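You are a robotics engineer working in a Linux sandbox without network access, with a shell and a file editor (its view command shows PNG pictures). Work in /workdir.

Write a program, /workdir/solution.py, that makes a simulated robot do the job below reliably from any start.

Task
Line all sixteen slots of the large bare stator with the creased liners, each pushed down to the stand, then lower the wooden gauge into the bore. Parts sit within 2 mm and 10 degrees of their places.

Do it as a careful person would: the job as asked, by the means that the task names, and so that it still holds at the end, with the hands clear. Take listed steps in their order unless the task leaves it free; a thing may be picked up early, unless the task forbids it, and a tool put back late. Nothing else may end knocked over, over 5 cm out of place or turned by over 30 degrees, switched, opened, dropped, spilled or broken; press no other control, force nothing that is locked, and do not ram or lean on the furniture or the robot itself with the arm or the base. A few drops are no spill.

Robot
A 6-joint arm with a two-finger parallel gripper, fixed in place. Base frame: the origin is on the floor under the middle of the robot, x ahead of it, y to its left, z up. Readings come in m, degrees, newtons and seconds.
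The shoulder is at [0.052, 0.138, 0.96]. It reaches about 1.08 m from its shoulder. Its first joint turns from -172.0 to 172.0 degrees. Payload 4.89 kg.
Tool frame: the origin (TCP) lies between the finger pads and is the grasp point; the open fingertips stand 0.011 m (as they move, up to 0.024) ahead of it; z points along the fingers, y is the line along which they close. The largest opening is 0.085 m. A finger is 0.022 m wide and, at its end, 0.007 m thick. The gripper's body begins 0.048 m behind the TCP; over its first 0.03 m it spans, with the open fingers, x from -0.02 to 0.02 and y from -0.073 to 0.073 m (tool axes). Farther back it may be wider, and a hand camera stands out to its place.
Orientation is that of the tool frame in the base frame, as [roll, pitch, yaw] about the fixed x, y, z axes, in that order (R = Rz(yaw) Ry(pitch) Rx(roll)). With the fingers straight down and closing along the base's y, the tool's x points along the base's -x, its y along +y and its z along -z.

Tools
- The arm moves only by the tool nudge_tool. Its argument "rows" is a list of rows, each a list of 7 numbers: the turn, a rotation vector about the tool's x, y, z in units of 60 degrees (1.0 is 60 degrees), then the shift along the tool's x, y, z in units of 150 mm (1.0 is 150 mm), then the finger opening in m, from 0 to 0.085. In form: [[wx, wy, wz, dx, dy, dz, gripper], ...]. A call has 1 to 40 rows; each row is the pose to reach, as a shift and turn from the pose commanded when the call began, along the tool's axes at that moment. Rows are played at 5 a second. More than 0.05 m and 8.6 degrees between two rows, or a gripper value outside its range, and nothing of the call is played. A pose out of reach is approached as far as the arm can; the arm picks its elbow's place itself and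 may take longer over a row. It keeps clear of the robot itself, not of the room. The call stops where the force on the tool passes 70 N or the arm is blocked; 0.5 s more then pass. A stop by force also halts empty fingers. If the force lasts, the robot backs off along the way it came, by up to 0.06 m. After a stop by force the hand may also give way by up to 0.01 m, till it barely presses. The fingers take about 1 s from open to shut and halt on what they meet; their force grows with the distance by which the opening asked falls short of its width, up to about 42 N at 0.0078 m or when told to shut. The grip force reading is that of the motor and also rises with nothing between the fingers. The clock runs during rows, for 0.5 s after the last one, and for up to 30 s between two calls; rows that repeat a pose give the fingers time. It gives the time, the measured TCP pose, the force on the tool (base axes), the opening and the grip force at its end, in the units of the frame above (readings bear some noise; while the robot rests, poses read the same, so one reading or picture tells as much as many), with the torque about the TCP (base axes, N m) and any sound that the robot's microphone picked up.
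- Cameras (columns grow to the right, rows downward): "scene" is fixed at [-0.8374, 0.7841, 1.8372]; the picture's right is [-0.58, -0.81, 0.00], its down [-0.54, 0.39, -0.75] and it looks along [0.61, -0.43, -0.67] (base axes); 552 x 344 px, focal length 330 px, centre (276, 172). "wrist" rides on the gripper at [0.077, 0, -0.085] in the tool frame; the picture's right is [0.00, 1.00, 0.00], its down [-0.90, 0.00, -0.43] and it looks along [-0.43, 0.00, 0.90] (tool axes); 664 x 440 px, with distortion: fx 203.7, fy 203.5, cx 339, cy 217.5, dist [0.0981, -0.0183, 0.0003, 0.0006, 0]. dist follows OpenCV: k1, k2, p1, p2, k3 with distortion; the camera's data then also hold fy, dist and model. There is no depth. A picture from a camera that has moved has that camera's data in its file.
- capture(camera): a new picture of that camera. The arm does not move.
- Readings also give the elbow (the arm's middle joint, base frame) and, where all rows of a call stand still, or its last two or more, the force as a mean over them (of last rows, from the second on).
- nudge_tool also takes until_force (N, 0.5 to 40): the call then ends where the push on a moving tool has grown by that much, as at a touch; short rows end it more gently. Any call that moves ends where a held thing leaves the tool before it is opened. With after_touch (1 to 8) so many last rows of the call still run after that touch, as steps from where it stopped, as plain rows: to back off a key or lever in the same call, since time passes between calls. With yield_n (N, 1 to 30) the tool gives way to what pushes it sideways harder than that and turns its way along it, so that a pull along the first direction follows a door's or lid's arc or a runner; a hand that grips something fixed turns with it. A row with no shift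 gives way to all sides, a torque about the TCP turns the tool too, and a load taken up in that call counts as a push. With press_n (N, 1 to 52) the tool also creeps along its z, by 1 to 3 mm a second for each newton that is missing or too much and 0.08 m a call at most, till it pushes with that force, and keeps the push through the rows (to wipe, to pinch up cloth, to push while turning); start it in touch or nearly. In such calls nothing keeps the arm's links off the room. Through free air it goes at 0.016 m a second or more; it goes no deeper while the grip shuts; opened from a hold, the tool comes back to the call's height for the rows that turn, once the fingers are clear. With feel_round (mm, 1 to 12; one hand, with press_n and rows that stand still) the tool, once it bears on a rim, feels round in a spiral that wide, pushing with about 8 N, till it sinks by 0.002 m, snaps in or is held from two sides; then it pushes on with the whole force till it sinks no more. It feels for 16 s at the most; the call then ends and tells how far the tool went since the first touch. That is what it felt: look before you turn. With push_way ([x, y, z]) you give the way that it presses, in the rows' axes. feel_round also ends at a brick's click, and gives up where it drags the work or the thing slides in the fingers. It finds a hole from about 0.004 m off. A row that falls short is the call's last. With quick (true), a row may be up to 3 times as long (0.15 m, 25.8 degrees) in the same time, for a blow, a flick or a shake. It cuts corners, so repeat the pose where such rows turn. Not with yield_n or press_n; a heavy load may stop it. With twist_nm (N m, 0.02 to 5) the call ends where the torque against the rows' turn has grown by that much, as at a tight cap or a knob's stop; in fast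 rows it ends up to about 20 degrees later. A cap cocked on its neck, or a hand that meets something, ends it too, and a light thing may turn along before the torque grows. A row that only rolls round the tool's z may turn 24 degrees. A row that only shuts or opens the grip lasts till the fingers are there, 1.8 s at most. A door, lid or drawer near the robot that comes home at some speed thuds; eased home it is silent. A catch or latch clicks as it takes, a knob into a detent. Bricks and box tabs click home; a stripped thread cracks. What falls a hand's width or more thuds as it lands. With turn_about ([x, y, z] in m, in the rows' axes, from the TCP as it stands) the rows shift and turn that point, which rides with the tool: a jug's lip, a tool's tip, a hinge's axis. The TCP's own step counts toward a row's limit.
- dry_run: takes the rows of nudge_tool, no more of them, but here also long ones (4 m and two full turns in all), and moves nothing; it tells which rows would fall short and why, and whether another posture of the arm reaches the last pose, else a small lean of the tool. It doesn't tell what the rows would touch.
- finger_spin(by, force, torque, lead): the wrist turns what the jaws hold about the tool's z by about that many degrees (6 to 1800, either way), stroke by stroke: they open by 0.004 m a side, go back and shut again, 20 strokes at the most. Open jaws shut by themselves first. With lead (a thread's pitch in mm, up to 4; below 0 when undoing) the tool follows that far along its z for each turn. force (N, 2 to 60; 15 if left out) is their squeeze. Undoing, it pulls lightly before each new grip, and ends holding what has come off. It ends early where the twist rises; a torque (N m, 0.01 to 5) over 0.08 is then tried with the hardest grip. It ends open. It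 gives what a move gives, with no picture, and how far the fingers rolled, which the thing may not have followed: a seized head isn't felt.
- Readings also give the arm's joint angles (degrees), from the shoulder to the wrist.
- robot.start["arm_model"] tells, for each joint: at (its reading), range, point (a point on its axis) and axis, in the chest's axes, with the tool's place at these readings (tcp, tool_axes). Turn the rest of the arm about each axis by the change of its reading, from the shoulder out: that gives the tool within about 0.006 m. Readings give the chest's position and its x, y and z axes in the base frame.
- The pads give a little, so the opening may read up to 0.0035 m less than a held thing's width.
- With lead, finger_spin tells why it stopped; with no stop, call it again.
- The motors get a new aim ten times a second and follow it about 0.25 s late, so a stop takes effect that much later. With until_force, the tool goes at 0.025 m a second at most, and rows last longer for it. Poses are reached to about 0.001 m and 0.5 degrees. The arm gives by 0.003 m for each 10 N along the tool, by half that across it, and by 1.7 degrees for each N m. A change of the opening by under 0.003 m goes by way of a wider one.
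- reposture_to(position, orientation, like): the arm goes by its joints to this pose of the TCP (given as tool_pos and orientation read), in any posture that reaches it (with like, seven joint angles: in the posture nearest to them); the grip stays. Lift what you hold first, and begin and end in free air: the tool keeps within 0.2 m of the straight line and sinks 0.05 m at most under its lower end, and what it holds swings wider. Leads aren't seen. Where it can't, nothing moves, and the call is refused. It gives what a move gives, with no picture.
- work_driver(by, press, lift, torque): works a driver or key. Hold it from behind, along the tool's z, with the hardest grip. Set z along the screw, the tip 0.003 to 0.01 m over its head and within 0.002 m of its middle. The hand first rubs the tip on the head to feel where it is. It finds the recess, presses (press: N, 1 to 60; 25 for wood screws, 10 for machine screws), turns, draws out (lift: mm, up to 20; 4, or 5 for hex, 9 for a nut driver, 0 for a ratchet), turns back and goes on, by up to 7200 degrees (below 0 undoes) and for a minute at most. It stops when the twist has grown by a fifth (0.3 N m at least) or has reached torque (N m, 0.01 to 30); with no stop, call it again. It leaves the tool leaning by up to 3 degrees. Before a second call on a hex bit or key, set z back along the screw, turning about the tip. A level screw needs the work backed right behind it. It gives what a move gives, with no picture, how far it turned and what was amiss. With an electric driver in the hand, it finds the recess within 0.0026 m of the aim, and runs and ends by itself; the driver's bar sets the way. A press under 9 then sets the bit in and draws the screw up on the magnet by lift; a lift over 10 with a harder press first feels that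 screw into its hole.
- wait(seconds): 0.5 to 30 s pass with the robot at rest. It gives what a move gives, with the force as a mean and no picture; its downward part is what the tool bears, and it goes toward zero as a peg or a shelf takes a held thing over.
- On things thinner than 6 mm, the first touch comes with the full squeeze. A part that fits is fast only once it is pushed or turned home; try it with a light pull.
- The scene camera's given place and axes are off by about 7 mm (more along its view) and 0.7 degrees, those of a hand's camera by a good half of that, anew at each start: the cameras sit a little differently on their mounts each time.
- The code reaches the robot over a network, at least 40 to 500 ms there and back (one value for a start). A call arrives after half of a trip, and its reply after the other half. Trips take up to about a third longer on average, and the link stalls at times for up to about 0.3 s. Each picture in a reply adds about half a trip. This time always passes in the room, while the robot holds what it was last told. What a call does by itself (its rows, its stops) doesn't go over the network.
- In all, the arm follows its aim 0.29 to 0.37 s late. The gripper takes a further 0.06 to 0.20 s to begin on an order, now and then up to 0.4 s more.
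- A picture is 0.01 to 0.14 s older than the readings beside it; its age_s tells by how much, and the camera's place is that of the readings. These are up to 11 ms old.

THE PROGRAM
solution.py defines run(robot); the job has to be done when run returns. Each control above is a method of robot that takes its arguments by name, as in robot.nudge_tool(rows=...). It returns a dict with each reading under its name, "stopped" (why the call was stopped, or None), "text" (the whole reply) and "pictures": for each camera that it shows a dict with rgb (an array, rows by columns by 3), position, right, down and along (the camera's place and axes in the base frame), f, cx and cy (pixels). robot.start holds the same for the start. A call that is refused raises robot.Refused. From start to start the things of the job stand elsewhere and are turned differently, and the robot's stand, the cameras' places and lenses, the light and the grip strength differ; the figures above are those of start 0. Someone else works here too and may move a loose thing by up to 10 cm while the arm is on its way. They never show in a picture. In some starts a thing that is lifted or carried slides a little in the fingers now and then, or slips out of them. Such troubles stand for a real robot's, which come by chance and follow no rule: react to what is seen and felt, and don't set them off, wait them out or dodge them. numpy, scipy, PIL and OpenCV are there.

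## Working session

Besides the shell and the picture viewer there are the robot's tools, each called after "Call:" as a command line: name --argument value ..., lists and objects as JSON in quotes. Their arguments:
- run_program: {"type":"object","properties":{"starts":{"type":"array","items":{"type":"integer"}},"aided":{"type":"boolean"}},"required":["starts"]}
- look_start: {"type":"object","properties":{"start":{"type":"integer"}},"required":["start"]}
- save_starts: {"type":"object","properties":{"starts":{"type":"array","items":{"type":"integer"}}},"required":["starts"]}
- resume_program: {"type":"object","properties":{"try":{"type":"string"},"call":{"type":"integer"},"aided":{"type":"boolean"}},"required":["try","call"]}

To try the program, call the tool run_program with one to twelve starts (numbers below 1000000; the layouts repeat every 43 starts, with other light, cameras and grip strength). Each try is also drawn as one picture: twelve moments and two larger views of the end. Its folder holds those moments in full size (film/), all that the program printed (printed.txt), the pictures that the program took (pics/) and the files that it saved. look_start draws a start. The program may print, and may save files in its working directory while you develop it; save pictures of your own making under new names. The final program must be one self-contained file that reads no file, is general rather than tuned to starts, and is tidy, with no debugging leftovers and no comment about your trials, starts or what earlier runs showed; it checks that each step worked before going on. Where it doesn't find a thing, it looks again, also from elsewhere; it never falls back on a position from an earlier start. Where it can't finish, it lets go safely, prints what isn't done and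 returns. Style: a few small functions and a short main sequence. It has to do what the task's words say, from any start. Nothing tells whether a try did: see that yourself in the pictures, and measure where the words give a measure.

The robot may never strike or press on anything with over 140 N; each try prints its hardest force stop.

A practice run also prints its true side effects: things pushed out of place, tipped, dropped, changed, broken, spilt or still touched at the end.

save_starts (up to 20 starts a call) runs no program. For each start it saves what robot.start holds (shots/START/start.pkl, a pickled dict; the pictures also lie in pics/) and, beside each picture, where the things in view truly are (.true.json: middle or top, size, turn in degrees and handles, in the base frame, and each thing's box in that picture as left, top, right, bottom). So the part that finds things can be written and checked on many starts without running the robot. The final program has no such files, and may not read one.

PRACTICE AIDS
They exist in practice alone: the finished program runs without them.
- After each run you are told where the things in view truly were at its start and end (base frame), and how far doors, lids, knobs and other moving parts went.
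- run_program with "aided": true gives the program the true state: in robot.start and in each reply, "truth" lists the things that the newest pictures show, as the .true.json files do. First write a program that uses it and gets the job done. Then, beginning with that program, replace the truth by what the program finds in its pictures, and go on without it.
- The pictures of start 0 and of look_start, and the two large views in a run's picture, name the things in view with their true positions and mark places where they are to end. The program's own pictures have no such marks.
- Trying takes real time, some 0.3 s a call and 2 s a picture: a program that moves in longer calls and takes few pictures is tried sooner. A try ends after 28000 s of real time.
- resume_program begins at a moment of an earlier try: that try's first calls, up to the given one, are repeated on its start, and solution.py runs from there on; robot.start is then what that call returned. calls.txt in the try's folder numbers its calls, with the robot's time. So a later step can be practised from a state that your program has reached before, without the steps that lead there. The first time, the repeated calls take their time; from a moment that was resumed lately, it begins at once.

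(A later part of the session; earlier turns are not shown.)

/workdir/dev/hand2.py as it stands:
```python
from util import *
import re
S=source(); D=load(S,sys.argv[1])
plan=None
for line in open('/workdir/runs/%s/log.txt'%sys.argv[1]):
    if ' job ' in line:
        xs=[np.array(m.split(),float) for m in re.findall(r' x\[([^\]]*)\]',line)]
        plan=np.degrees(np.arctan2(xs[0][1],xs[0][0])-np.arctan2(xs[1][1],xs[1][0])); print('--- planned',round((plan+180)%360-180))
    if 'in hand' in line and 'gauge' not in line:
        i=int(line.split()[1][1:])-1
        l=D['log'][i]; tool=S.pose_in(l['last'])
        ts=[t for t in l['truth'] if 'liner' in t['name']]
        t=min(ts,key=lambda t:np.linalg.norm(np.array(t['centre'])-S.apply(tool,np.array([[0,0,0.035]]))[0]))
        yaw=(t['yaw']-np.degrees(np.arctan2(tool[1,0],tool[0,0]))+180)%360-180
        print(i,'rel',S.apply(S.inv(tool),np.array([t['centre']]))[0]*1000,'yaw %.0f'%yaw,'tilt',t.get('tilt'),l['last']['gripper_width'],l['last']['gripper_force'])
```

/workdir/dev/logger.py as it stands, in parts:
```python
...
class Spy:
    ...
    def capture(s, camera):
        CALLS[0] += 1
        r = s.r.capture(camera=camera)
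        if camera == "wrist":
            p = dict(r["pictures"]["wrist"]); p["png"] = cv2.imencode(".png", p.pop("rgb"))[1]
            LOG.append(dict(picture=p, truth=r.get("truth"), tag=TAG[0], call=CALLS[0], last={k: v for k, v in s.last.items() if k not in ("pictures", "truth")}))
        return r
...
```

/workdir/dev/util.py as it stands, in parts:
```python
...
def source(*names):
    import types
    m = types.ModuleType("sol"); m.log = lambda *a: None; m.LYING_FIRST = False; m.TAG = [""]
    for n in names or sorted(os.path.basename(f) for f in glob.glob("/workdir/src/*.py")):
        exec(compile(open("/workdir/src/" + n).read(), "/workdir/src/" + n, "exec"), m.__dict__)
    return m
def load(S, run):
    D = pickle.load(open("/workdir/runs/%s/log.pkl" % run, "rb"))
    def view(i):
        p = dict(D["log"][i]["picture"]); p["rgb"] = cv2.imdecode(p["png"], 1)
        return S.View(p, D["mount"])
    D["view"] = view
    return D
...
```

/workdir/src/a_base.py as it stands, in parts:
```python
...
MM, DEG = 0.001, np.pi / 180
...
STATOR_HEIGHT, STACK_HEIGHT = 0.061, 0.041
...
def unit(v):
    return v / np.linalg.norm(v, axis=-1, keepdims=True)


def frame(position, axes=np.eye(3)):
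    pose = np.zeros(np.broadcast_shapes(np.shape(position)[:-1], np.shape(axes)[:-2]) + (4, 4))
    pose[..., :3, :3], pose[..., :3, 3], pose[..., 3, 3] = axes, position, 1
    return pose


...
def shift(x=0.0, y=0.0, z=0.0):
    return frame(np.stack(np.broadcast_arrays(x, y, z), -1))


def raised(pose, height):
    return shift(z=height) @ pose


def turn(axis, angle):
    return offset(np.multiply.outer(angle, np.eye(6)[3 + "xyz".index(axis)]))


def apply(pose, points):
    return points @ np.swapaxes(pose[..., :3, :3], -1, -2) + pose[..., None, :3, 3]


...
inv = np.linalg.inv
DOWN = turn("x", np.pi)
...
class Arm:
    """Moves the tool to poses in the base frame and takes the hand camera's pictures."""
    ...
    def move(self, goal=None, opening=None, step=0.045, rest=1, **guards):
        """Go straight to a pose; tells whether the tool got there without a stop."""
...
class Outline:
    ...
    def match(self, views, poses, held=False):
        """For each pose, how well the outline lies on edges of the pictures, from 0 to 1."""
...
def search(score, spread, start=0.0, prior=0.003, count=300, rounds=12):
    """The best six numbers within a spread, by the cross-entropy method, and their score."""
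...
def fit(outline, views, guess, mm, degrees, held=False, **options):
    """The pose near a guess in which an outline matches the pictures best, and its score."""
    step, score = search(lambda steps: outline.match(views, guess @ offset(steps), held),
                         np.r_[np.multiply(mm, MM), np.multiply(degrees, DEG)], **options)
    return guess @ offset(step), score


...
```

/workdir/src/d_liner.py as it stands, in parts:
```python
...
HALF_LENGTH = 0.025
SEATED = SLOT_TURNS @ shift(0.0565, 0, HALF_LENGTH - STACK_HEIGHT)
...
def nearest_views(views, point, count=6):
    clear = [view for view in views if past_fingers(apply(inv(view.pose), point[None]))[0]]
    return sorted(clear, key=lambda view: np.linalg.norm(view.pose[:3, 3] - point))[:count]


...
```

```bash
cd /workdir && grep calibrate runs/015_start21/log.txt runs/015_start26/log.txt | cut -c1-200; python3 - <<'E'
import pickle, numpy as np
D=pickle.load(open('/workdir/runs/015_start21/log.pkl','rb'))
for i in (0,1,2,58,59,60,61):
    l=D['log'][i]; p=l['picture']
    print({k:(np.round(v,5) if k in('position',) else v) for k,v in p.items() if k in ('position','age_s')}, l['last']['tool_pos'], l['last']['orientation'], l['last'].get('joint angles', l['last'].get('joint_angles')))
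print(D['log'][60]['last']['text'])
print(D['log'][60]['last'].keys())
E
```

```text
runs/015_start21/log.txt:c23 p11 calibrate 1.500 0.117 [ 4.45  0.41 -1.3   1.51 -1.44  0.99] [405.35 751.82 800.41] [0.624 0.666 0.662 0.623 0.629 0.617 0.602 0.626 0.649 0.658]
runs/015_start21/log.txt:c23 p11 calibrate 0.600 0.089 [ 4.5   0.63 -1.05  3.02 -1.9   1.24] [405.35 751.82 800.59] [0.625 0.667 0.662 0.624 0.630 0.618 0.605 0.626 0.650 0.658]
runs/015_start21/log.txt:c23 p11 calibrate 0.300 0.067 [ 4.48  0.7  -0.99  3.47 -1.82  1.21] [405.35 751.81 800.66] [0.624 0.667 0.661 0.623 0.630 0.617 0.605 0.625 0.648 0.657]
runs/015_start26/log.txt:c23 p11 calibrate 1.500 0.122 [-6.64  3.09  7.62 -1.11  2.56 -2.66] [334.7  610.22 800.82] [0.633 0.701 0.690 0.645 0.647 0.544 0.650 0.652 0.670 0.690]
runs/015_start26/log.txt:c23 p11 calibrate 0.600 0.090 [-6.74  3.06  8.07 -0.47  3.42 -2.98] [334.61 610.2  800.89] [0.662 0.702 0.690 0.647 0.649 0.647 0.650 0.653 0.679 0.699]
runs/015_start26/log.txt:c23 p11 calibrate 0.300 0.066 [-6.8   3.1   8.14 -0.07  3.83 -2.97] [334.61 610.2  800.92] [0.662 0.702 0.690 0.647 0.649 0.647 0.650 0.652 0.679 0.698]
{'position': array([0.3737, 0.7065, 1.1042]), 'age_s': 0.025} [0.4169, 0.7701, 1.019] [-179.8, -0.1, -123.7] [56.1, 55.8, 0.0, 25.0, 80.7, 90.2, -0.2]
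{'position': array([0.3915, 0.7227, 0.9856]), 'age_s': 0.033} [0.4348, 0.7865, 0.9012] [179.8, 0.2, -124.3] [55.6, 60.2, 0.0, 34.0, 94.4, 89.8, -0.1]
{'position': array([0.4093, 0.7498, 0.9612]), 'age_s': 0.03} [0.3805, 0.7824, 0.8553] [179.8, -19.9, -49.0] [63.8, 65.5, 0.0, 30.1, 87.6, 108.2, -65.9]
{'position': array([0.5173, 0.7338, 0.9293]), 'age_s': 0.049} [0.4347, 0.7974, 0.8832] [-179.8, 24.0, -37.3] [49.5, 60.0, 0.0, 39.6, 98.5, 66.0, -93.4]
{'position': array([0.5159, 0.7297, 0.9218]), 'age_s': 0.05} [0.4345, 0.7977, 0.8784] [-179.1, 25.6, -39.3] [49.1, 59.0, 0.0, 43.1, 102.4, 64.4, -91.3]
{'position': array([0.5144, 0.729 , 0.9187]), 'age_s': 0.051} [0.4338, 0.7983, 0.8769] [-178.4, 26.5, -39.5] [49.0, 58.5, 0.0, 44.8, 104.3, 63.5, -91.0]
{'position': array([0.5135, 0.7302, 0.9204]), 'age_s': 0.029} [0.4333, 0.7987, 0.8763] [-179.1, 25.2, -39.8] [49.3, 59.0, 0.0, 43.5, 103.0, 64.8, -90.6]
clock: 188.6
tool_pos: [0.4338, 0.7983, 0.8769]
orientation: [-178.4, 26.5, -39.5]
contact_force: [0.2, 0.4, -0.7]
wrist_torque: [0.0, -0.01, 0.01]
gripper_width: 0.0194
gripper_force: 33.7
joint angles: [49.0, 58.5, 0.0, 44.8, 104.3, 63.5, -91.0]
elbow: [0.2926, 0.2776, 1.1825]
joints allow a turn about the tool's z of: [260.0, -80.0]
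chest position: [-0.0001, 0.0, 0.96]
chest axes: [[1.0, 0.0, 0.0], [0.0, 1.0, 0.0], [0.0, 0.0, 1.0]]
dict_keys(['stopped', 'text', 'clock', 'tool_pos', 'orientation', 'contact_force', 'wrist_torque', 'gripper_width', 'gripper_force', 'joint angles', 'elbow', "joints allow a turn about the tool's z of", 'chest position', 'chest axes'])
```

```bash
cd /workdir && sed -n 168,176p runs/015_start21/calls.txt | cut -c1-220; python3 - <<'E'
import pickle, numpy as np
D=pickle.load(open('/workdir/runs/015_start21/log.pkl','rb'))
open('/workdir/dev/k21.py','w').write("STATOR_POSE=np.array(%s)\nMOUNT=np.array(%s)\n"%(D['stator'].tolist(),D['mount'].tolist()))
E
cat > dev/exp2.py <<'E'
def held_truth(robot, arm):
    r = robot.capture(camera="wrist"); tool = arm.pose
    t = min((t for t in r["truth"] if "liner" in t["name"]), key=lambda t: np.linalg.norm(np.array(t["centre"]) - apply(tool, np.array([[0, 0, 0.035]]))[0]))
    return (apply(inv(tool), np.array([t["centre"]]))[0] * 1000).round(1), round((t["yaw"] - np.degrees(np.arctan2(tool[1, 0], tool[0, 0])) + 180) % 360 - 180), t["tilt"]
def run(robot):
    np.set_printoptions(precision=2, suppress=True, linewidth=200)
    robot.start["orientation"] if "orientation" in robot.start else None
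    arm = Arm(robot); arm.opening = 0.0
    slots = STATOR_POSE @ SEATED
    grip = frame(np.array([0.9, 0.1, 33.8]) * MM) @ DOWN @ turn("z", 74 * DEG)
    slot = slots[np.linalg.norm(slots[:, :2, 3] - (arm.pose @ grip)[:2, 3], axis=1).argmin()]
    mouth = raised(slot, STACK_HEIGHT)
    print(inv(mouth) @ arm.pose @ grip)
    def foot(): return ((inv(mouth) @ arm.pose @ grip @ [0, 0, -HALF_LENGTH, 1])[:3] + [0, 0, HALF_LENGTH]) * 1000
    def force(): return slot[:3, :3].T @ arm.reply["contact_force"]
    for name, guards in (("plain5", dict(until_force=5)), ("yield", dict(until_force=5, yield_n=1))):
        for dx, dy in [(0, 0), (0.7, 0), (-0.7, 0), (1.4, 0), (-1.4, 0), (2.1, 0), (-2.1, 0), (0, 0.7), (0, -0.7), (0, 1.4), (0, -1.4), (0, 2.1), (0, -2.1)]:
            tool = mouth @ shift(dx * MM, dy * MM) @ inv(grip)
            arm.move(raised(tool, 0.004), step=5 * MM); a = foot()
            t0 = arm.reply["clock"]
            arm.move(raised(tool, -0.02), step=2 * MM, **guards)
            print(name, dx, dy, "from", a, "to", foot(), "F", force(), "t %.1f" % (arm.reply["clock"] - t0), "tilt", (inv(tool) @ arm.pose)[:2, 2] / DEG, arm.reply["stopped"])
            arm.move(raised(arm.aim, tool[2, 3] + 0.004 - arm.aim[2, 3]), step=5 * MM)
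        arm.move(raised(tool, 0.01))
        print(held_truth(robot, arm))
E
cat src/a_base.py src/b_stator.py src/c_map.py src/d_liner.py dev/k21.py dev/exp2.py > solution.py
```

```text
168 246.1 s nudge_tool
169 247.7 s nudge_tool
170 249.2 s nudge_tool
171 253.3 s nudge_tool
172 253.6 s capture
173 255.7 s nudge_tool
174 259.6 s nudge_tool
175 261.4 s nudge_tool
176 262.7 s nudge_tool
```

Call:
resume_program --try "015_start21" --call 171 --aided true

```text
start 21: the program ran to its end; ended at 406 s after 82 calls; force stops 0; side effects: ln liner1 is still touched; picture: runs/017_start21/film.png
truly, at the start (base frame, m): creased slot liner middle [0.336, 0.845, 0.76], turned 139.0 degrees; creased slot liner middle [0.238, 0.886, 0.779], turned -51.0 degrees; creased slot liner middle [0.186, 0.91, 0.75], turned -44.0 degrees; creased slot liner middle [0.086, 0.796, 0.765], turned 129.0 degrees; creased slot liner middle [0.104, 0.785, 0.746], turned -37.0 degrees; creased slot liner middle [0.27, 0.599, 0.765], turned 98.0 degrees; creased slot liner middle [0.319, 0.574, 0.765], turned 1.0 degrees; creased slot liner middle [0.29, 0.657, 0.765], turned -144.0 degrees; creased slot liner middle [0.441, 0.408, 0.765], turned 159.0 degrees; creased slot liner middle [0.19, 0.631, 0.765], turned -164.0 degrees; creased slot liner middle [0.356, 0.489, 0.765], turned 87.0 degrees; creased slot liner middle [0.437, 0.89, 0.765], turned -12.0 degrees; creased slot liner middle [0.362, 0.616, 0.765], turned -81.0 degrees; creased slot liner middle [0.288, 0.544, 0.765], turned -34.0 degrees; creased slot liner middle [0.511, 0.637, 0.779], turned 172.0 degrees; creased slot liner middle [0.596, 0.56, 0.765], turned -50.0 degrees
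truly, at the end (base frame, m): creased slot liner middle [0.336, 0.845, 0.76], turned 137.0 degrees; creased slot liner middle [0.429, 0.804, 0.835], turned 66.0 degrees; creased slot liner middle [0.186, 0.91, 0.75], turned -44.0 degrees; creased slot liner middle [0.086, 0.796, 0.765], turned 129.0 degrees; creased slot liner middle [0.104, 0.785, 0.746], turned -37.0 degrees; creased slot liner middle [0.27, 0.599, 0.765], turned 98.0 degrees; creased slot liner middle [0.319, 0.574, 0.765], turned 1.0 degrees; creased slot liner middle [0.29, 0.657, 0.765], turned -144.0 degrees; creased slot liner middle [0.19, 0.631, 0.765], turned -164.0 degrees; creased slot liner middle [0.356, 0.489, 0.765], turned 87.0 degrees; creased slot liner middle [0.235, 0.688, 0.765], turned -7.0 degrees; creased slot liner middle [0.362, 0.616, 0.765], turned -81.0 degrees; creased slot liner middle [0.288, 0.544, 0.765], turned -34.0 degrees; creased slot liner middle [0.511, 0.637, 0.779], turned 172.0 degrees; creased slot liner middle [0.596, 0.56, 0.765], turned -50.0 degrees; wooden bore gauge middle [0.628, 0.636, 0.777], turned 124.0 degrees
1.5,  0.3, 34. ]), 73, 2)
yield 0 0 from [-0.19  0.81  4.64] to [ -0.7    1.25 -19.76] F [-0.52 -0.32  0.8 ] t 3.7 tilt [-0.4  0.1] None
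yield 0.7 0 from [-0.75  1.12  4.14] to [ -0.7    1.17 -18.36] F [-0.11 -0.26  3.1 ] t 3.7 tilt [-0.2  0.3] None
yield -0.7 0 from [-1.6   1.77  4.64] to [ -0.77   1.32 -17.16] F [-0.46 -0.19  1.6 ] t 3.7 tilt [-0.1  0.1] None
yield 1.4 0 from [0.9  1.47 5.34] to [ -0.83   1.22 -17.46] F [ 0.04 -0.63  1.7 ] t 3.6 tilt [-0.2  0.3] None
yield -1.4 0 from [-3.61  1.15  5.64] to [-3.48  1.1   0.74] F [-0.95 -0.07  0.1 ] t 1.9 tilt [-0.2  0.3] stopped in row 6: the force on the tool changed by as much as was asked; the commanded pose now lies on the row's line, as far along as the tool got
yield 2.1 0 from [ 2.12 -0.22  3.75] to [ 2.06 -0.35  0.75] F [-1.31  0.54  0.2 ] t 1.7 tilt [ 0.2 -0.1] stopped in row 5: the force on the tool changed by as much as was asked; the commanded pose now lies on the row's line, as far along as the tool got
yield -2.1 0 from [-1.45  0.03  4.55] to [-1.42  0.25 -0.15] F [-0.18  0.68  1.2 ] t 1.8 tilt [ 0.1 -0.2] stopped in row 6: the force on the tool changed by as much as was asked; the commanded pose now lies on the row's line, as far along as the tool got
yield 0 0.7 from [0.97 0.5  3.84] to [0.94 0.27 0.35] F [-0.58  0.09  0.9 ] t 1.5 tilt [ 0.2 -0.1] stopped in row 4: the force on the tool changed by as much as was asked; the commanded pose now lies on the row's line, as far along as the tool got
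yield 0 -0.7 from [ 0.47 -0.68  4.65] to [ 0.34 -0.63  0.65] F [-0.59 -0.68  0.9 ] t 1.6 tilt [ 0.2 -0.1] stopped in row 5: the force on the tool changed by as much as was asked; the commanded pose now lies on the row's line, as far along as the tool got
yield 0 1.4 from [-0.12  0.48  3.75] to [ -0.63   0.95 -18.56] F [0.82 0.12 1.7 ] t 3.5 tilt [-0.   0.1] None
yield 0 -1.4 from [-0.61 -0.88  4.54] to [-0.93 -0.9   0.34] F [1.17 0.05 0.5 ] t 1.7 tilt [-0.1  0.2] stopped in row 5: the force on the tool changed by as much as was asked; the commanded pose now lies on the row's line, as far along as the tool got
yield 0 2.1 from [0.46 1.74 4.44] to [ -0.8    1.2  -17.76] F [1.43 1.24 0.8 ] t 3.7 tilt [-0.3 -0. ] None
yield 0 -2.1 from [-1.56 -2.78  6.14] to [-1.78 -2.76  0.54] F [-0.02 -0.22  1.5 ] t 1.9 tilt [-0.1  0.2] stopped in row 6: the force on the tool changed by as much as was asked; the commanded pose now lies on the row's line, as far along as the tool got
(array([ 1.4, -0.2, 34.6]), 73, 1)
```

```bash
cd /workdir && cut -c1-125 runs/017_start21/printed.txt | head -20
```

```text
[[ 1.    0.03  0.    0.  ]
 [-0.03  1.   -0.   -0.  ]
 [-0.    0.    1.    0.02]
 [ 0.    0.    0.    1.  ]]
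plain5 0 0 from [ 0.23 -0.56  4.74] to [ -0.13   0.03 -20.46] F [0.16 0.39 1.4 ] t 3.6 tilt [-0.  -0.2] None
plain5 0.7 0 from [-0.25  0.32  3.34] to [  0.2    0.31 -19.56] F [-3.68  0.53  1.6 ] t 3.5 tilt [-0.1  0. ] None
plain5 -0.7 0 from [-0.04 -0.24  3.95] to [ -0.57   0.27 -20.15] F [2.33 0.64 0.6 ] t 3.5 tilt [ 0.2 -0.3] None
plain5 1.4 0 from [ 1.16 -0.28  3.85] to [  0.    -0.07 -19.05] F [-3.59 -0.73  1.2 ] t 3.5 tilt [0.1 0.3] None
plain5 -1.4 0 from [-1.65  0.51  3.95] to [-2.31 -0.52  0.55] F [-0.11 -0.26  0.7 ] t 1.8 tilt [ 0.2 -0. ] stopped in row 5: 
plain5 2.1 0 from [ 2.2  -0.17  3.25] to [1.85 0.46 0.84] F [0.57 0.45 0.5 ] t 1.8 tilt [0.  0.1] stopped in row 5: the force
plain5 -2.1 0 from [-2.13 -0.13  4.15] to [ -0.46  -0.   -19.25] F [ 3.46 -0.51  0.9 ] t 3.7 tilt [ 0.2 -0.2] None
plain5 0 0.7 from [-0.23  0.24  3.75] to [ -0.44   0.58 -19.86] F [-1.87 -2.29 -0.2 ] t 3.4 tilt [-0.2  0. ] None
plain5 0 -0.7 from [ 0.99 -0.47  3.64] to [ 0.92 -0.32  0.54] F [-0.11 -0.26  0.5 ] t 1.8 tilt [-0.2 -0.5] stopped in row 5: 
plain5 0 1.4 from [-0.15  0.62  4.24] to [ -0.35   0.77 -18.85] F [-2.08 -2.81  0.6 ] t 3.8 tilt [0.1 0.4] None
plain5 0 -1.4 from [-0.91 -1.21  4.24] to [-0.57 -1.5   0.64] F [-0.34  0.29 -0.1 ] t 1.9 tilt [-0.1  0.2] stopped in row 5: 
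plain5 0 2.1 from [0.84 2.6  3.65] to [ -0.56   1.27 -16.25] F [ 0.28  0.11 -1.6 ] t 3.3 tilt [ 0.2 -0.1] stopped in row 13: 
plain5 0 -2.1 from [ 0.23 -1.97  3.75] to [ 0.23 -1.97  0.55] F [ 0.02 -0.32  0.4 ] t 1.7 tilt [ 0.3 -0. ] stopped in row 5: 
(array([ 1.5,  0.3, 34. ]), 73, 2)
yield 0 0 from [-0.19  0.81  4.64] to [ -0.7    1.25 -19.76] F [-0.52 -0.32  0.8 ] t 3.7 tilt [-0.4  0.1] None
yield 0.7 0 from [-0.75  1.12  4.14] to [ -0.7    1.17 -18.36] F [-0.11 -0.26  3.1 ] t 3.7 tilt [-0.2  0.3] None
```

```bash
cd /workdir/dev && python3 hand2.py 014_start27 | paste -s -d' ' | sed 's/--- planned/\n/g; s/  */ /g' | cut -c1-260; cd ..; grep -h "closer" runs/015_start21/log.txt runs/015_start26/log.txt | sed 's/  */ /g' | cut -c1-110 | head -30; python3 - <<'E'
import json,glob,collections
c=collections.Counter()
for f in glob.glob('/workdir/shots/*/pics/*.true.json'):
    d=json.load(open(f))
    ts=d if isinstance(d,list) else d.get('things',d)
    for t in ts:
        if 'liner' in t['name']: c[(t['centre'][2],t.get('tilt'))]+=1
print(sorted(c.items()))
E
```

```text
 30 58 rel [ 4.58 0.81 35.69] yaw -1 tilt 2 0.014 25.5 59 rel [ 4.51 0.44 36.22] yaw -2 tilt 2 0.0137 26.0 60 rel [ 4.74 0.67 36.21] yaw -1 tilt 2 0.0137 26.2 61 rel [12.14 -0.64 36.8 ] yaw 4 tilt 5 0.0119 25.3 62 rel [12.19 -0.98 36.68] yaw 3 tilt 2 0.0119 25
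 0 74 rel [ 3.94 0.85 36.11] yaw 5 tilt 2 0.014 25.5 75 rel [ 3.33 1.3 36.48] yaw 7 tilt 2 0.0135 25.4 76 rel [ 3.46 0.32 36.57] yaw 6 tilt 1 0.0135 25.8 77 rel [ 3.31 0.79 36.28] yaw 7 tilt 1 0.0135 25.9 78 rel [ 2.99 0.92 36.33] yaw 6 tilt 2 0.0135 25.7 79 r
 75 90 rel [ 1.05 0.18 36.2 ] yaw 75 tilt 0 0.0197 25.3 
 135 138 rel [-0.32 -0.46 34.8 ] yaw 136 tilt 1 0.0181 26.5 
 0 141 rel [-0.42 -0.12 34.6 ] yaw 0 tilt 1 0.0136 25.7 
 30 144 rel [-0.66 -0.69 34.7 ] yaw -8 tilt 1 0.0139 25.5 145 rel [-1.23 -0.46 35.4 ] yaw -8 tilt 1 0.0139 26.0 146 rel [-0.97 -0.13 35.7 ] yaw -8 tilt 1 0.0139 26.3 147 rel [-1.26 -0.06 35.09] yaw -8 tilt 1 0.0139 25.6 148 rel [-1.38 -0.87 35.28] yaw -8 tilt 
 -165 160 rel [ 1.57 -0.32 34.89] yaw -178 tilt 1 0.0135 25.8 
 -135 163 rel [ 0.04 0.47 36. ] yaw -139 tilt 1 0.0176 25.8 164 rel [ 0.38 -0.01 36.31] yaw -139 tilt 1 0.0176 26.1 165 rel [ 0.47 -0.2 36.3 ] yaw -139 tilt 1 0.0176 25.8 166 rel [ 0.49 -0.37 36.3 ] yaw -140 tilt 1 0.0176 25.6 
 75 169 rel [-0.22 -0.5 35. ] yaw 75 tilt 0 0.0195 26.1 
 -165 172 rel [-0.22 -0.01 35.7 ] yaw -177 tilt 1 0.0135 25.8 173 rel [-0.78 -0.78 35.49] yaw -178 tilt 0 0.0135 25.6 174 rel [-0.53 -0.37 35.6 ] yaw -176 tilt 1 0.0135 25.8 
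 -120 177 rel [ 0.84 0.14 35.5 ] yaw -122 tilt 0 0.0186 25.5 
 105 180 rel [ 1.03 0.09 36.1 ] yaw 107 tilt 0 0.0196 26.1 
 135 183 rel [-0.22 -0.4 36. ] yaw 137 tilt 0 0.0178 25.4 
 105 186 rel [ 0.5 0.28 35.5 ] yaw 108 tilt 0 0.0196 26.1 
 -180 189 rel [ 1.08 0.22 35.29] yaw 178 tilt 0 0.0135 25.9 
 120 192 rel [ 0.49 -0.31 36. ] yaw 120 tilt 1 0.0192 25.6 
 -84 
 15 332 rel [-1.62 0.23 35.6 ] yaw 3 tilt 0 0.0137 25.7 333 rel [-1.7 -0.05 35.19] yaw 4 tilt 0 0.0137 25.8 334 rel [-1.63 0.33 35.6 ] yaw 4 tilt 0 0.0137 25.9 335 rel [-2.06 0.17 35.31] yaw 4 tilt 1 0.0137 26.3 336 rel [-1.21 -0.12 35.4 ] yaw 4 tilt 0 0.0137 
 105 348 rel [-0.32 -0.83 34.99] yaw 107 tilt 1 0.0195 25.8
c118 p58 closer 0.563 <[ 0.6 0.1 -1.2] z[0. 0. 1.] x[1. 0.1 0. ]>
c165 p70 closer 0.664 <[ 0.2 -0.1 0.4] z[0. 0. 1.] x[1. 0.02 0. ]>
c183 p73 closer 0.638 <[0.7 0.1 0.6] z[0. 0. 1.] x[1. 0.06 0. ]>
c201 p76 closer 0.714 <[-0. -0.3 -1. ] z[0. 0. 1.] x[ 1. -0.04 0. ]>
c219 p79 closer 0.631 <[ 0.3 0.2 -1.2] z[0. 0. 1.] x[ 1. -0.03 0. ]>
c237 p82 closer 0.695 <[ 0.6 -0.1 0.1] z[0. 0. 1.] x[1. 0.06 0. ]>
c282 p94 closer 0.683 <[-0. 0.1 -0.3] z[0. 0. 1.] x[ 1. -0. 0.]>
c329 p106 closer 0.716 <[-0.4 -0.6 1. ] z[0. 0. 1.] x[ 1. -0.01 0. ]>
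c375 p118 closer 0.689 <[-0.5 0.1 0.3] z[0. 0. 1.] x[ 1. -0.02 0. ]>
c421 p130 closer 0.732 <[ 0.2 -0.4 1.1] z[0. 0. 1.] x[ 1. -0.02 0. ]>
c439 p133 closer 0.707 <[-0.7 0.4 -0.2] z[0. 0. 1.] x[ 1. -0.01 0. ]>
c458 p136 closer 0.666 <[-0.1 -0.5 0.7] z[0. 0. 1.] x[1. 0.04 0. ]>
c477 p139 closer 0.704 <[-0.6 0.2 0.3] z[0. 0. 1.] x[1. 0.02 0. ]>
c496 p142 closer 0.635 <[0.7 0.5 1.1] z[0. 0. 1.] x[ 1. -0.05 0. ]>
c518 p146 closer 0.720 <[ 0.3 -0.5 0.4] z[0. 0. 1.] x[ 1. -0.03 0. ]>
c536 p149 closer 0.703 <[ 0.3 -0.6 1. ] z[0. 0. 1.] x[1. 0.01 0. ]>
c554 p152 closer 0.652 <[-0.1 0.2 0.3] z[0. 0. 1.] x[1. 0.02 0. ]>
c602 p164 closer 0.660 <[-0. 0.3 0.9] z[0. 0. 1.] x[ 1. -0.01 0. ]>
c649 p176 closer 0.678 <[-0.4 -0.3 -0.7] z[0. 0. 1.] x[ 1. -0.01 0. ]>
c672 p182 closer 0.652 <[ 0.2 -0.1 -0.1] z[0. 0. 1.] x[1. 0.01 0. ]>
c695 p186 closer 0.676 <[ 0. -0.7 -0.9] z[0. 0. 1.] x[1. 0. 0.]>
c720 p191 closer 0.694 <[-0.3 0.4 0.7] z[ 0.03 -0.01 1. ] x[ 0.99 -0.1 -0.03]>
c742 p196 closer 0.680 <[-0.3 0.3 1. ] z[0. 0. 1.] x[ 1. -0.01 0. ]>
c767 p200 closer 0.710 <[0.4 0.9 0.3] z[-0.01 0.03 1. ] x[0.99 0.13 0. ]>
c870 p247 closer 0.715 <[ 0.2 -0.2 0.2] z[0.01 0.02 1. ] x[ 1. 0.02 -0.01]>
c973 p294 closer 0.720 <[0.3 0.6 0.3] z[-0.01 0.04 1. ] x[1. 0.02 0.01]>
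c994 p299 closer 0.707 <[-0.4 0.5 -0.7] z[0. 0. 1.] x[ 1. -0. 0.]>
c1041 p311 closer 0.689 <[-0.1 0. 0.1] z[0. 0. 1.] x[1. 0.01 0. ]>
c1088 p323 closer 0.672 <[-0.3 -1. 1. ] z[0. 0. 1.] x[0.99 0.14 0. ]>
c1109 p326 closer 0.687 <[-0.3 0. 0.3] z[-0.04 0.01 1. ] x[ 1. -0.03 0.04]>
[((0.746, 90), 56), ((0.748, 90), 2), ((0.749, 90), 4), ((0.75, 90), 16), ((0.755, 0), 2), ((0.758, 59), 4), ((0.76, 65), 2), ((0.762, 52), 2), ((0.765, 0), 1152), ((0.771, 37), 2), ((0.779, 0), 176)]
```

```bash
cd /workdir/dev && cat > close1.py <<'E'
from util import *
import re
S=source()
def cases(run):
    D=load(S,run); job=None
    for line in open('/workdir/runs/%s/log.txt'%run):
        if ' job ' in line:
            m=re.search(r'job <\[([^\]]*)\] z\[([^\]]*)\] x\[([^\]]*)\]',line); p,z,x=[np.array(g.split(),float) for g in m.groups()]
            z=S.unit(z); x=S.unit(x-z*(x@z)); job=S.frame(p/1000,np.c_[x,np.cross(z,x),z])
        if ' closer ' in line and 'gauge' not in line:
            i=int(line.split()[1][1:])
            ts=[t for t in D['log'][i-2]['truth']+D['log'][i-1]['truth'] if 'liner' in t['name']]
            t=min(ts,key=lambda t:np.linalg.norm(np.array(t['centre'])-job[:3,3]))
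            yield D,i,job,t
def err(p,t):
    return np.r_[(p[:3,3]-t['centre'])*1000,(np.degrees(np.arctan2(p[1,0],p[0,0]))-t['yaw']+180)%360-180]
if __name__=='__main__':
  for run in sys.argv[1:]:
    E=[]
    for D,i,job,t in cases(run):
        if t['tilt']>3 or abs(job[2,2])<0.9999: continue
        vs=[D['view'](i-2),D['view'](i-1)]
        a,sa=S.fit(S.LINER,vs,job,[1.2,1.2,1.5],[0,0,5])
        b,sb=S.fit(S.LINER,vs,job,[1.5,1.5,3],[0,0,5],prior=0.0005)
        g=job.copy(); g[2,3]=t['centre'][2]
        c,sc=S.fit(S.LINER,vs,g,[1.5,1.5,0],[0,0,5],prior=0.0005)
        r,sr=S.fit(S.RIM,vs,job,[1.5,1.5,3],[0,0,5],prior=0.0005)
        E.append([err(p,t) for p in (job,a,b,c,r)])
        print(i,t['centre'][2],*[e.round(1) for e in E[-1]],'%.2f %.2f %.2f %.2f'%(sa,sb,sc,sr))
    print('mean',*np.mean(E,0)); print('std',*np.std(E,0))
E
python3 close1.py 015_start21 015_start26 014_start27 | sed 's/  */ /g'
```

```text
58 0.765 [ 0.9 0.6 0.7 -0.8] [ 1.5 0.5 -0.5 4.9] [ 3.2 3.4 -4. 6.1] [1.4 0.2 0. 7.7] [ 3.3 6.1 -6.4 2.6] 0.56 0.57 0.56 0.60
70 0.779 [-0.4 0.7 1.2 -0.1] [-0.4 0.5 1.7 1.2] [-0.6 0.2 2.5 1.4] [0.1 1.1 0. 2.2] [ 0.6 2.6 -2.3 4.4] 0.66 0.67 0.66 0.66
73 0.765 [ 0.2 -0.3 1.8 -2.1] [-0.3 0.3 2.4 1.3] [-0.4 0.2 2.9 2.1] [0.5 1. 0. 1.5] [-0.5 0.2 2.6 -3.5] 0.64 0.64 0.64 0.66
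76 0.779 [ 0.7 0.4 1.4 -0. ] [ 0.8 0.8 0.4 -2. ] [ 0.9 0.9 -0.2 -2.6] [ 0.9 0.8 0. -2.8] [ 0.3 1. 0. -3.2] 0.71 0.72 0.72 0.71
79 0.765 [0.1 0.6 1.2 0.1] [ 0.4 0.5 0. -1.7] [ 0.6 0.5 -0.8 -2.3] [ 0.5 0.5 0. -2.2] [ 0.5 0.9 -0.4 1.3] 0.63 0.63 0.63 0.66
82 0.765 [-0.4 -0.7 2.6 -5.1] [ 0.2 -0.9 2.7 -1.8] [ 0.2 -0.9 2.7 -0.7] [ 0.9 0.6 0. -1.4] [ 0.6 -0.8 2.4 0.4] 0.70 0.70 0.69 0.71
94 0.765 [ 0.3 0.8 -0.5 -4.1] [ 0.3 0.9 -0.8 -4.1] [ 0.3 -0.7 2.3 2.8] [ 0.9 -0.3 0. 4.4] [ 0.1 -0.5 2.4 -0.1] 0.68 0.70 0.69 0.70
106 0.765 [ 1. -0.7 1.9 3. ] [ 0.6 -1.3 2.9 2.4] [ 0.6 -1.4 3.4 2. ] [ 0.5 0.3 0. -1.4] [ 0.1 0.4 0.1 -0.5] 0.72 0.72 0.71 0.69
118 0.765 [ 1.5 0.5 -0.6 1. ] [ 1. 0.6 -0.3 -0.2] [ 0.8 -0.9 2.7 2.7] [ 0.9 0.6 0. -0.5] [ 0.7 0.7 0.1 -0.4] 0.69 0.70 0.69 0.71
130 0.765 [ 0. -0.5 2.4 1.3] [ 0.2 -0.9 3.5 0.3] [ 0.1 -1. 3.8 -0.1] [ 0.3 0.8 0. -1.4] [ 0. 0.8 0.4 -0.8] 0.73 0.73 0.73 0.72
133 0.765 [ 0.2 -0.1 2.1 0.9] [1.1 0. 1.9 0.5] [-0. 1.1 -0.7 -3.9] [ 0.1 1. 0. -5. ] [-0.2 1. -0.5 -3.9] 0.71 0.72 0.71 0.70
136 0.765 [ 0.4 -0.2 2.2 -3.9] [-0.1 -0.2 2.8 -1.7] [ 1.3 -0.1 -0. -2.2] [ 1.3 -0.1 0. -2.3] [ 1.4 -0.1 0.1 1.1] 0.67 0.67 0.67 0.70
139 0.765 [ 0.4 -0.4 1.7 -0.3] [ 1.1 -0.2 1.7 -0.1] [ 0.5 0.7 -0.4 -2. ] [ 0.5 0.7 0. -2.3] [ 0.2 0.7 -0.3 -2.9] 0.70 0.71 0.71 0.69
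142 0.765 [-0.1 -0.5 2. 1.8] [-0.8 0.2 3.2 -0.7] [-0.9 0.3 3.7 -1.1] [ 0.6 -0. 0. -6.2] [-0.4 0.6 2.9 -0.1] 0.64 0.64 0.62 0.67
146 0.765 [ 0.5 -0.2 2.5 1.3] [ 0.8 -0.6 2.8 -0.2] [ 0.8 -0.6 2.9 -0.4] [ 1.1 0.9 0. -0.9] [ 0.3 -0.2 2.4 -1.7] 0.72 0.72 0.72 0.70
149 0.765 [ 0.2 -0.1 1.6 -0.8] [ 0.1 -0.8 2.6 0. ] [ 0. -0.8 3. 0.1] [0.8 0.6 0. 1.2] [ 0.2 -0.8 3. 1.3] 0.70 0.70 0.70 0.69
152 0.765 [ 0.3 -0.1 2. -1. ] [ 0.1 -0.2 2.3 0.5] [ 0.1 -0.2 2.4 0.7] [ 1.2 -0.1 0. -3.8] [0. 0.2 2.6 2.1] 0.65 0.65 0.64 0.68
164 0.765 [ 0.2 -0.7 2.2 0.7] [-0. -1. 3.1 0.4] [-0.1 -1. 3.5 0.3] [ 0.8 0.1 0. -0.4] [0.1 0.7 0.3 1.3] 0.66 0.66 0.66 0.68
176 0.765 [ 0.2 0.4 0.6 -0.7] [ 0.6 0.4 -0.1 -1.1] [ 0.7 0.5 -0.5 -1.3] [ 0.6 0.3 0. -1.2] [ 0. 0.8 -0.5 -0.5] 0.68 0.68 0.68 0.69
182 0.765 [ 1.1 0.5 -0.5 -0.6] [ 1.1 0.7 -0.6 0. ] [ 0. -0.2 2.2 -1.9] [1. 0.6 0. 0. ] [ 0.8 1. -0.4 -0.4] 0.65 0.66 0.65 0.67
186 0.765 [-0.3 0.3 1.3 -3.8] [-0.1 0.9 0.4 -3.8] [ 0.1 1. -0.1 -4.3] [ 0. 1. 0. -4.3] [-0.6 1.1 0.6 -1.6] 0.68 0.68 0.68 0.69
196 0.765 [ 0.4 0.4 -0.6 0.3] [ 0.5 0.1 0.3 -0.4] [ 0.5 -0.1 0.9 -0.7] [ 0.5 0.1 0. -0.7] [-0.3 0.3 1. -0.2] 0.68 0.68 0.68 0.68
299 0.765 [ 0. 0.5 -0.4 0.2] [-0.7 0.6 -1.1 -0.3] [ 0.3 -1. 2.3 -0.8] [-0.7 0.4 0. 0.1] [-0.4 0.8 -1.1 -0.3] 0.71 0.71 0.70 0.70
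311 0.765 [ 0.7 0.5 -0.3 -1.2] [ 0.6 0.5 -0.2 -0.7] [ 0.9 -1. 3. 2.9] [ 0.6 0.4 0. -0.2] [ 0.7 0.5 0.3 -0.1] 0.69 0.70 0.69 0.70
323 0.765 [ 0.9 0. 0.7 -7.3] [-0.7 -0.2 1.9 -6.1] [ 0.1 -0.8 2.1 2.2] [ 0.8 -0.7 0. 5. ] [-0. -0.7 2.5 -0.4] 0.67 0.67 0.66 0.69
331 0.765 [0.7 0.7 0.1 0.1] [ 0.9 0.7 -0.1 -1.7] [ 0.9 0.7 -0.3 -2.1] [ 0.9 0.7 0. -2. ] [ 0.5 1. -0.3 -0.6] 0.66 0.66 0.66 0.68
mean [ 0.37 0.09 1.13 -0.81] [ 0.34 0.07 1.27 -0.57] [ 0.42 -0.05 1.5 -0.11] [ 0.65 0.44 0. -0.65] [ 0.3 0.7 0.44 -0.26]
std [0.46 0.48 1.07 2.29] [0.59 0.64 1.46 2.08] [0.74 1. 1.89 2.35] [0.44 0.44 0. 3. ] [0.74 1.28 1.96 1.84]
58 0.765 [0.4 0. 1.8 3.9] [0.9 0.5 1.4 0.4] [ 0.7 -0.5 3.2 -3.1] [ 0.9 0.8 0. -0.4] [ 1. -0.5 3. -0.4] 0.70 0.70 0.69 0.75
61 0.765 [0.5 0.2 2.7 2.8] [0.1 0.8 1.1 0.5] [-0. 0.9 0.3 1.2] [-0. 0.9 0. 1.4] [ 0. 1. 0. -0.7] 0.65 0.65 0.65 0.71
64 0.779 [ 0.2 -0.5 1.7 0.9] [ 0.1 -0.3 2.3 1.6] [ 0. -0.3 2.4 1.9] [ 1. -0.2 0. 3.8] [ 0.1 0.1 2.2 -1.1] 0.73 0.73 0.72 0.74
76 0.779 [ 0.1 0.3 1.6 -0.3] [-0.5 -0.1 1.9 -2.8] [-0.5 -0.1 2. -3.5] [ 0.4 0.8 0. -2.4] [-0.7 0.3 1.3 -0.1] 0.77 0.77 0.77 0.77
81 0.765 [-0.3 -0.1 1.5 -0.9] [ 0. -0.1 1.6 0.9] [ 0. -0.1 1.6 1.3] [ 0.5 -0. 0. 4.1] [-0.6 -0.1 2.5 -1.3] 0.72 0.72 0.72 0.74
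84 0.765 [-0.2 -0.6 1.6 0.5] [-0.1 -0. 1.9 0.6] [-0.4 -0.1 2.5 -0.8] [0. 0.4 0. 0.2] [-0.4 -0.1 2.4 -0.6] 0.73 0.73 0.72 0.76
87 0.765 [-0.6 -0.8 2.7 1.6] [-0.7 -0.7 2.2 1.4] [-0.7 -0.7 2. 1.5] [-0.2 -0.6 0. 2.2] [-0.7 -0.5 2.1 -0.5] 0.71 0.71 0.71 0.73
99 0.765 [-0.3 0.4 1.8 1. ] [-0.4 0.2 2. 1.3] [-0.4 0.2 2. 1.4] [0.4 0.3 0. 3.6] [-0.5 0.4 1.8 0.4] 0.70 0.70 0.69 0.72
102 0.765 [ 0.5 -0.5 1.8 -1.5] [ 0.1 0.1 2.5 -3.7] [ 0. 0.1 2.9 -3.4] [ 0.8 -0.9 0. -2.9] [ 0.4 -0.5 1.8 1.1] 0.70 0.70 0.69 0.75
105 0.765 [ 0.6 -0.9 1.4 2.1] [ 1.4 -0.9 1.6 4. ] [ 1.4 -0.9 1.6 4.8] [ 1.1 -0.2 0. 2.1] [ 1.3 -0.7 1.4 4.5] 0.72 0.72 0.71 0.70
117 0.765 [0.9 0.3 0.5 3.4] [ 0.7 -0.3 0.7 1.1] [ 0.1 -0.3 2. 0.2] [ 0.8 -0.2 0. 1.1] [ 1.1 -0.7 -0.5 1.3] 0.68 0.69 0.68 0.73
123 0.765 [ 0.1 -0.8 1.3 0.7] [ 0.4 -0.6 1.2 1.8] [-0.1 -1.1 2.1 4.2] [ 0.6 -0.4 0. 1.8] [-0. -1.2 1.9 4. ] 0.71 0.71 0.71 0.73
135 0.765 [ 1.1 -0.5 0.1 2.5] [ 1. -0.4 -0.2 2.5] [ 1. -0.4 -0.3 2.5] [ 0.9 -0.4 0. 2.4] [ 1.1 -0.4 -0.3 2.4] 0.73 0.73 0.73 0.75
140 0.765 [ 0. -0.4 1.9 1. ] [-0.1 -0.5 2.5 -0.3] [-0.1 -0.6 2.6 -3.2] [0.6 0.2 0. 0.8] [-0.3 -0.1 2.1 -1.6] 0.74 0.75 0.74 0.76
143 0.765 [ 0.5 -0.8 1.7 -1.7] [ 0.7 -0.5 1.8 0.1] [ 0.8 -0.4 1.9 0.5] [ 1.1 -1. 0. 0.3] [ 1.2 -1. 0.3 2.3] 0.69 0.69 0.68 0.73
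155 0.765 [ 0.9 -0.1 0. 1.9] [ 1. -0.5 0.4 -0. ] [ 1. -0.5 0.4 -0.3] [ 1.1 -0.5 0. -1. ] [ 1.1 -0.6 0.4 1.9] 0.71 0.71 0.71 0.73
164 0.765 [ 0.9 -0.6 -0.7 7. ] [ 0.7 -1.1 -0.4 3.1] [ 0.6 -1.2 0.2 2.6] [ 0.7 -1.2 0. 2.5] [ 0.7 -1.1 -0.5 2.1] 0.66 0.66 0.66 0.74
214 0.765 [ 0.2 -0.8 0.9 -0.4] [-0.4 -0.6 1.5 -2.3] [-0.4 -0.9 2.3 -2.9] [ 0. -0.3 0. -2.4] [-0.2 -0.3 1.5 1.5] 0.75 0.75 0.74 0.76
286 0.765 [0.8 0.6 0.4 5.7] [0.9 0.4 0.3 5. ] [0.9 0.4 0.3 4.8] [0.9 0.4 0. 4.8] [ 1.3 0.1 -0.3 3.1] 0.71 0.71 0.71 0.72
298 0.765 [ 0.4 -0.4 2.3 3.7] [ 0.1 -0.5 1.8 1.9] [ 0. -0.5 1.7 1.4] [ 0.2 0.2 0. -0.1] [ 0.1 -0.4 1.5 0.1] 0.71 0.71 0.70 0.72
306 0.765 [0.7 0.4 1.3 1.9] [0.5 0.3 0.9 2.2] [0.5 0.5 0.3 0.5] [0.5 0.6 0. 0.5] [0.7 0.5 0.3 2.1] 0.72 0.72 0.72 0.73
318 0.765 [-0.1 0.1 1.6 -2.1] [-0.3 0.4 2. -3.3] [-0.4 0.3 2.4 -3.5] [ 0.2 0.6 0. -3.4] [-0.2 0.5 1.8 -0.1] 0.70 0.70 0.68 0.72
330 0.765 [-0.3 -0.5 1.8 -5.3] [ 0.1 -0.5 1.5 -1.9] [ 0.3 -0.5 1.5 0.3] [0. 0.2 0. 1.7] [-0. -0.4 1.3 -0.9] 0.76 0.76 0.76 0.75
mean [ 0.3 -0.26 1.38 1.23] [ 0.26 -0.21 1.41 0.62] [ 0.18 -0.29 1.65 0.36] [ 0.55 -0.02 0. 0.9 ] [ 0.28 -0.24 1.22 0.84]
std [0.46 0.46 0.82 2.61] [0.54 0.47 0.79 2.19] [0.56 0.51 0.96 2.58] [0.4 0.57 0. 2.21] [0.68 0.54 1.03 1.68]
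58 0.765 [0.6 0.5 2.3 0.1] [ 0.6 -0.3 1.7 1.5] [ 0.4 -0.1 1.8 4.5] [ 0.9 -0. 0. 1.3] [ 0.5 -0.1 1.8 -0.7] 0.80 0.80 0.80 0.81
74 0.765 [ 0.6 0. 1.8 -2.4] [ 0.8 -0. 0.9 -3.9] [ 0.9 0. 0. -4.4] [ 0.9 0. 0. -4.3] [ 1. -0.4 0.7 -0.6] 0.78 0.78 0.78 0.82
90 0.765 [ 0.9 -0.5 1. -0.3] [ 0.6 -0.1 1.1 -0.9] [ 0.6 -0.1 1.1 -1. ] [ 0.7 -0.1 0. 3.5] [ 0.6 -0. 0.9 0. ] 0.77 0.77 0.76 0.81
138 0.779 [ 0.7 -0.1 1. -3.3] [ 0.4 -0.4 1.2 -1.6] [ 0.3 -0.7 2.7 -1.6] [ 0.6 -0.1 0. -1.4] [ 0.6 -0.1 1.1 1.7] 0.81 0.81 0.81 0.83
141 0.765 [ 0.9 -0.1 0.7 -0.3] [0.7 0.1 0.8 1.2] [0.7 0.1 0.9 1.5] [0.7 0.2 0. 1.2] [ 0.3 0. 1. -1.9] 0.81 0.81 0.81 0.82
144 0.779 [ 0.5 -0.3 1.8 -1. ] [ 0.4 -0. 1.2 1.3] [ 0.5 -0.3 1. 3.6] [0.8 0.2 0. 0.3] [ 0.6 -0.2 0.7 0.5] 0.79 0.79 0.78 0.81
163 0.765 [ 0.3 -0.8 1.9 -0.7] [-0. -1. 2. 2.9] [-0.1 -1. 2.7 3. ] [ 0.2 -0.7 0. 3.1] [-0.2 -0.7 2.1 0.2] 0.77 0.77 0.75 0.79
169 0.765 [ 0.2 0.5 0.3 -0.7] [0.3 0.6 0.2 0.1] [0.3 0.6 0.1 0.2] [0.3 0.6 0. 0. ] [ 0.3 0.7 -0.2 -1.3] 0.82 0.82 0.82 0.82
172 0.765 [ 0.1 -0.7 1.8 -0.9] [-0.1 -0.8 2.3 2.3] [-0.2 -0.8 2.5 2.5] [ 0.2 -0.7 0. 3.4] [ 0.2 -0.8 0.5 0.1] 0.83 0.83 0.82 0.84
177 0.765 [ 1.2 -0.3 1.7 1.6] [ 0.7 -0.1 1.7 2.1] [1.2 0.1 0.7 1.8] [1.2 0.2 0. 2.2] [ 1.1 0.2 0.3 -2.8] 0.79 0.79 0.78 0.81
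180 0.765 [0. 0.4 1.2 0.9] [-0.1 0.9 0.8 -3.2] [-0.1 0.8 0.8 -4. ] [-0. 0.9 0. -2.9] [-0.1 0.9 0.7 -0.8] 0.78 0.78 0.78 0.81
183 0.765 [1.3 0.2 0.5 1. ] [0.7 0.2 0.7 0.5] [ 0.4 -0.3 2.1 0.9] [0.7 0.3 0. 0.3] [ 0.3 -0.1 1.8 0.8] 0.76 0.76 0.76 0.80
186 0.765 [ 0.6 -1. 2.5 0.3] [ 0.1 -0.6 2.3 -0.9] [ 0.1 -0.6 2.3 -1.1] [ 0.7 -0.1 0. -3.8] [ 0.7 -0.7 1.7 1.4] 0.80 0.80 0.79 0.82
189 0.779 [ 0.6 -0.4 1.2 -1.2] [ 0.4 -0.5 1.5 0.9] [ 0.4 -0.5 1.7 1.1] [ 0.8 -0.1 0. 2.4] [ 0.8 -0.3 0.5 3.2] 0.81 0.81 0.81 0.82
192 0.765 [ 0.6 -0.3 1.7 -1.4] [ 0.4 -0. 1.1 -2.9] [ 0.4 0. 0.9 -3.1] [ 0.7 0.3 0. -1.6] [ 0.4 0.3 0.5 -0.5] 0.76 0.76 0.76 0.78
332 0.765 [ 0.8 -0.1 1.3 3.3] [ 0.6 -0.2 0.9 5.7] [ 0.6 -0.2 0.8 5.9] [ 0.7 -0. 0. 5.4] [0.8 0. 0.1 2.8] 0.80 0.80 0.79 0.78
348 0.765 [ 0.1 0.6 0.3 -1.5] [ 0.4 0.8 0.1 -2.7] [-0.1 0.1 1.6 -2.1] [ 0.4 0.8 0. -2.9] [ 0.3 0.8 0.3 -1.1] 0.76 0.76 0.76 0.79
mean [ 0.59 -0.14 1.35 -0.38] [ 0.4 -0.08 1.2 0.15] [ 0.36 -0.16 1.4 0.47] [0.62 0.1 0. 0.37] [ 0.49 -0.03 0.85 0.05]
std [0.36 0.46 0.64 1.49] [0.28 0.49 0.63 2.46] [0.36 0.47 0.83 2.89] [0.3 0.42 0. 2.76] [0.34 0.47 0.63 1.53]
```

```bash
cd /workdir/dev && cat > close2.py <<'E'
from close1 import *
for run in sys.argv[1:]:
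    E=[]; sv=None
    for D,i,job,t in cases(run):
        if t['tilt']>3 or abs(job[2,2])<0.9999 or i>200: continue
        if sv is None: sv=[D['view'](k) for k in range(11,56)]
        vs=[D['view'](i-2),D['view'](i-1)]
        g=job.copy(); g[2,3]=t['centre'][2]
        near=S.nearest_views(sv,job[:3,3],8)
        moved=S.LINER.match(near,g[None])[0]<0.45
        if moved: continue
        out=[S.fit(S.RIM,vs,g,[1.2,1.2,0],[0,0,5],prior=0.001)[0],
             S.fit(S.RIM,vs[:1],g,[1.2,1.2,0],[0,0,5],prior=0.001)[0],
             S.fit(S.RIM,near,g,[1.2,1.2,0],[0,0,5],prior=0.001)[0],
             S.fit(S.RIM,vs+near,g,[1.2,1.2,0],[0,0,5],prior=0.001)[0],
             S.fit(S.LINER,vs+near,g,[1.2,1.2,0],[0,0,5],prior=0.001)[0],
             S.fit(S.RIM,vs+near,job,[1.2,1.2,2],[0,0,5],prior=0.001)[0]]
        E.append([err(p,t) for p in out])
    print(len(E))
    for n,m,s,x in zip(['rim close','rim top','rim survey','rim all','liner all','rim all z'],np.mean(E,0),np.std(E,0),np.abs(E).max(0)): print(n.ljust(12),m,s,x)
E
python3 close2.py 015_start21 015_start26 014_start27
```

```text
13
rim close    [ 0.44  0.75  0.   -0.67] [0.54 0.42 0.   2.25] [1.37 1.61 0.   4.06]
rim top      [0.24 0.15 0.   0.5 ] [0.71 0.79 0.   2.57] [1.66 1.45 0.   4.63]
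rim survey   [ 0.1   0.48  0.   -1.11] [0.66 0.38 0.   1.57] [1.3  1.27 0.   3.92]
rim all      [ 0.15  0.59  0.   -1.09] [0.6  0.33 0.   1.44] [1.17 1.12 0.   3.13]
liner all    [ 0.34  0.16  0.   -0.56] [0.52 0.41 0.   2.48] [1.4  0.76 0.   4.64]
rim all z    [ 0.2   0.28  1.53 -0.22] [0.53 0.35 0.77 1.06] [1.22 0.91 2.38 2.15]
11
rim close    [0.62 0.03 0.   1.8 ] [0.52 0.64 0.   1.65] [1.24 0.99 0.   5.13]
rim top      [-0.16 -0.18  0.   -0.58] [0.58 0.58 0.   1.21] [1.08 1.09 0.   2.32]
rim survey   [ 0.11 -0.11  0.    0.09] [0.61 0.41 0.   2.07] [1.41 0.8  0.   4.11]
rim all      [ 0.12 -0.05  0.   -0.08] [0.55 0.39 0.   1.95] [1.23 0.78 0.   3.6 ]
liner all    [ 0.17 -0.21  0.    0.58] [0.38 0.36 0.   2.4 ] [0.97 0.89 0.   3.71]
rim all z    [ 0.22 -0.26  1.56 -0.12] [0.37 0.36 0.25 1.01] [0.67 0.94 2.17 2.13]
12
rim close    [ 0.68 -0.04  0.    0.27] [0.31 0.27 0.   1.51] [1.13 0.73 0.   3.  ]
rim top      [ 0.34 -0.28  0.   -0.19] [0.34 0.32 0.   1.32] [1.11 0.72 0.   2.85]
rim survey   [ 0.38 -0.15  0.   -0.25] [0.44 0.35 0.   1.13] [1.02 0.78 0.   2.6 ]
rim all      [ 0.43 -0.09  0.    0.17] [0.4  0.26 0.   0.9 ] [1.04 0.52 0.   2.19]
liner all    [ 0.49 -0.18  0.    0.39] [0.35 0.34 0.   1.54] [0.92 0.74 0.   3.23]
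rim all z    [ 0.52 -0.22  1.34  0.01] [0.33 0.31 0.4  0.38] [1.07 0.75 2.01 0.77]
```

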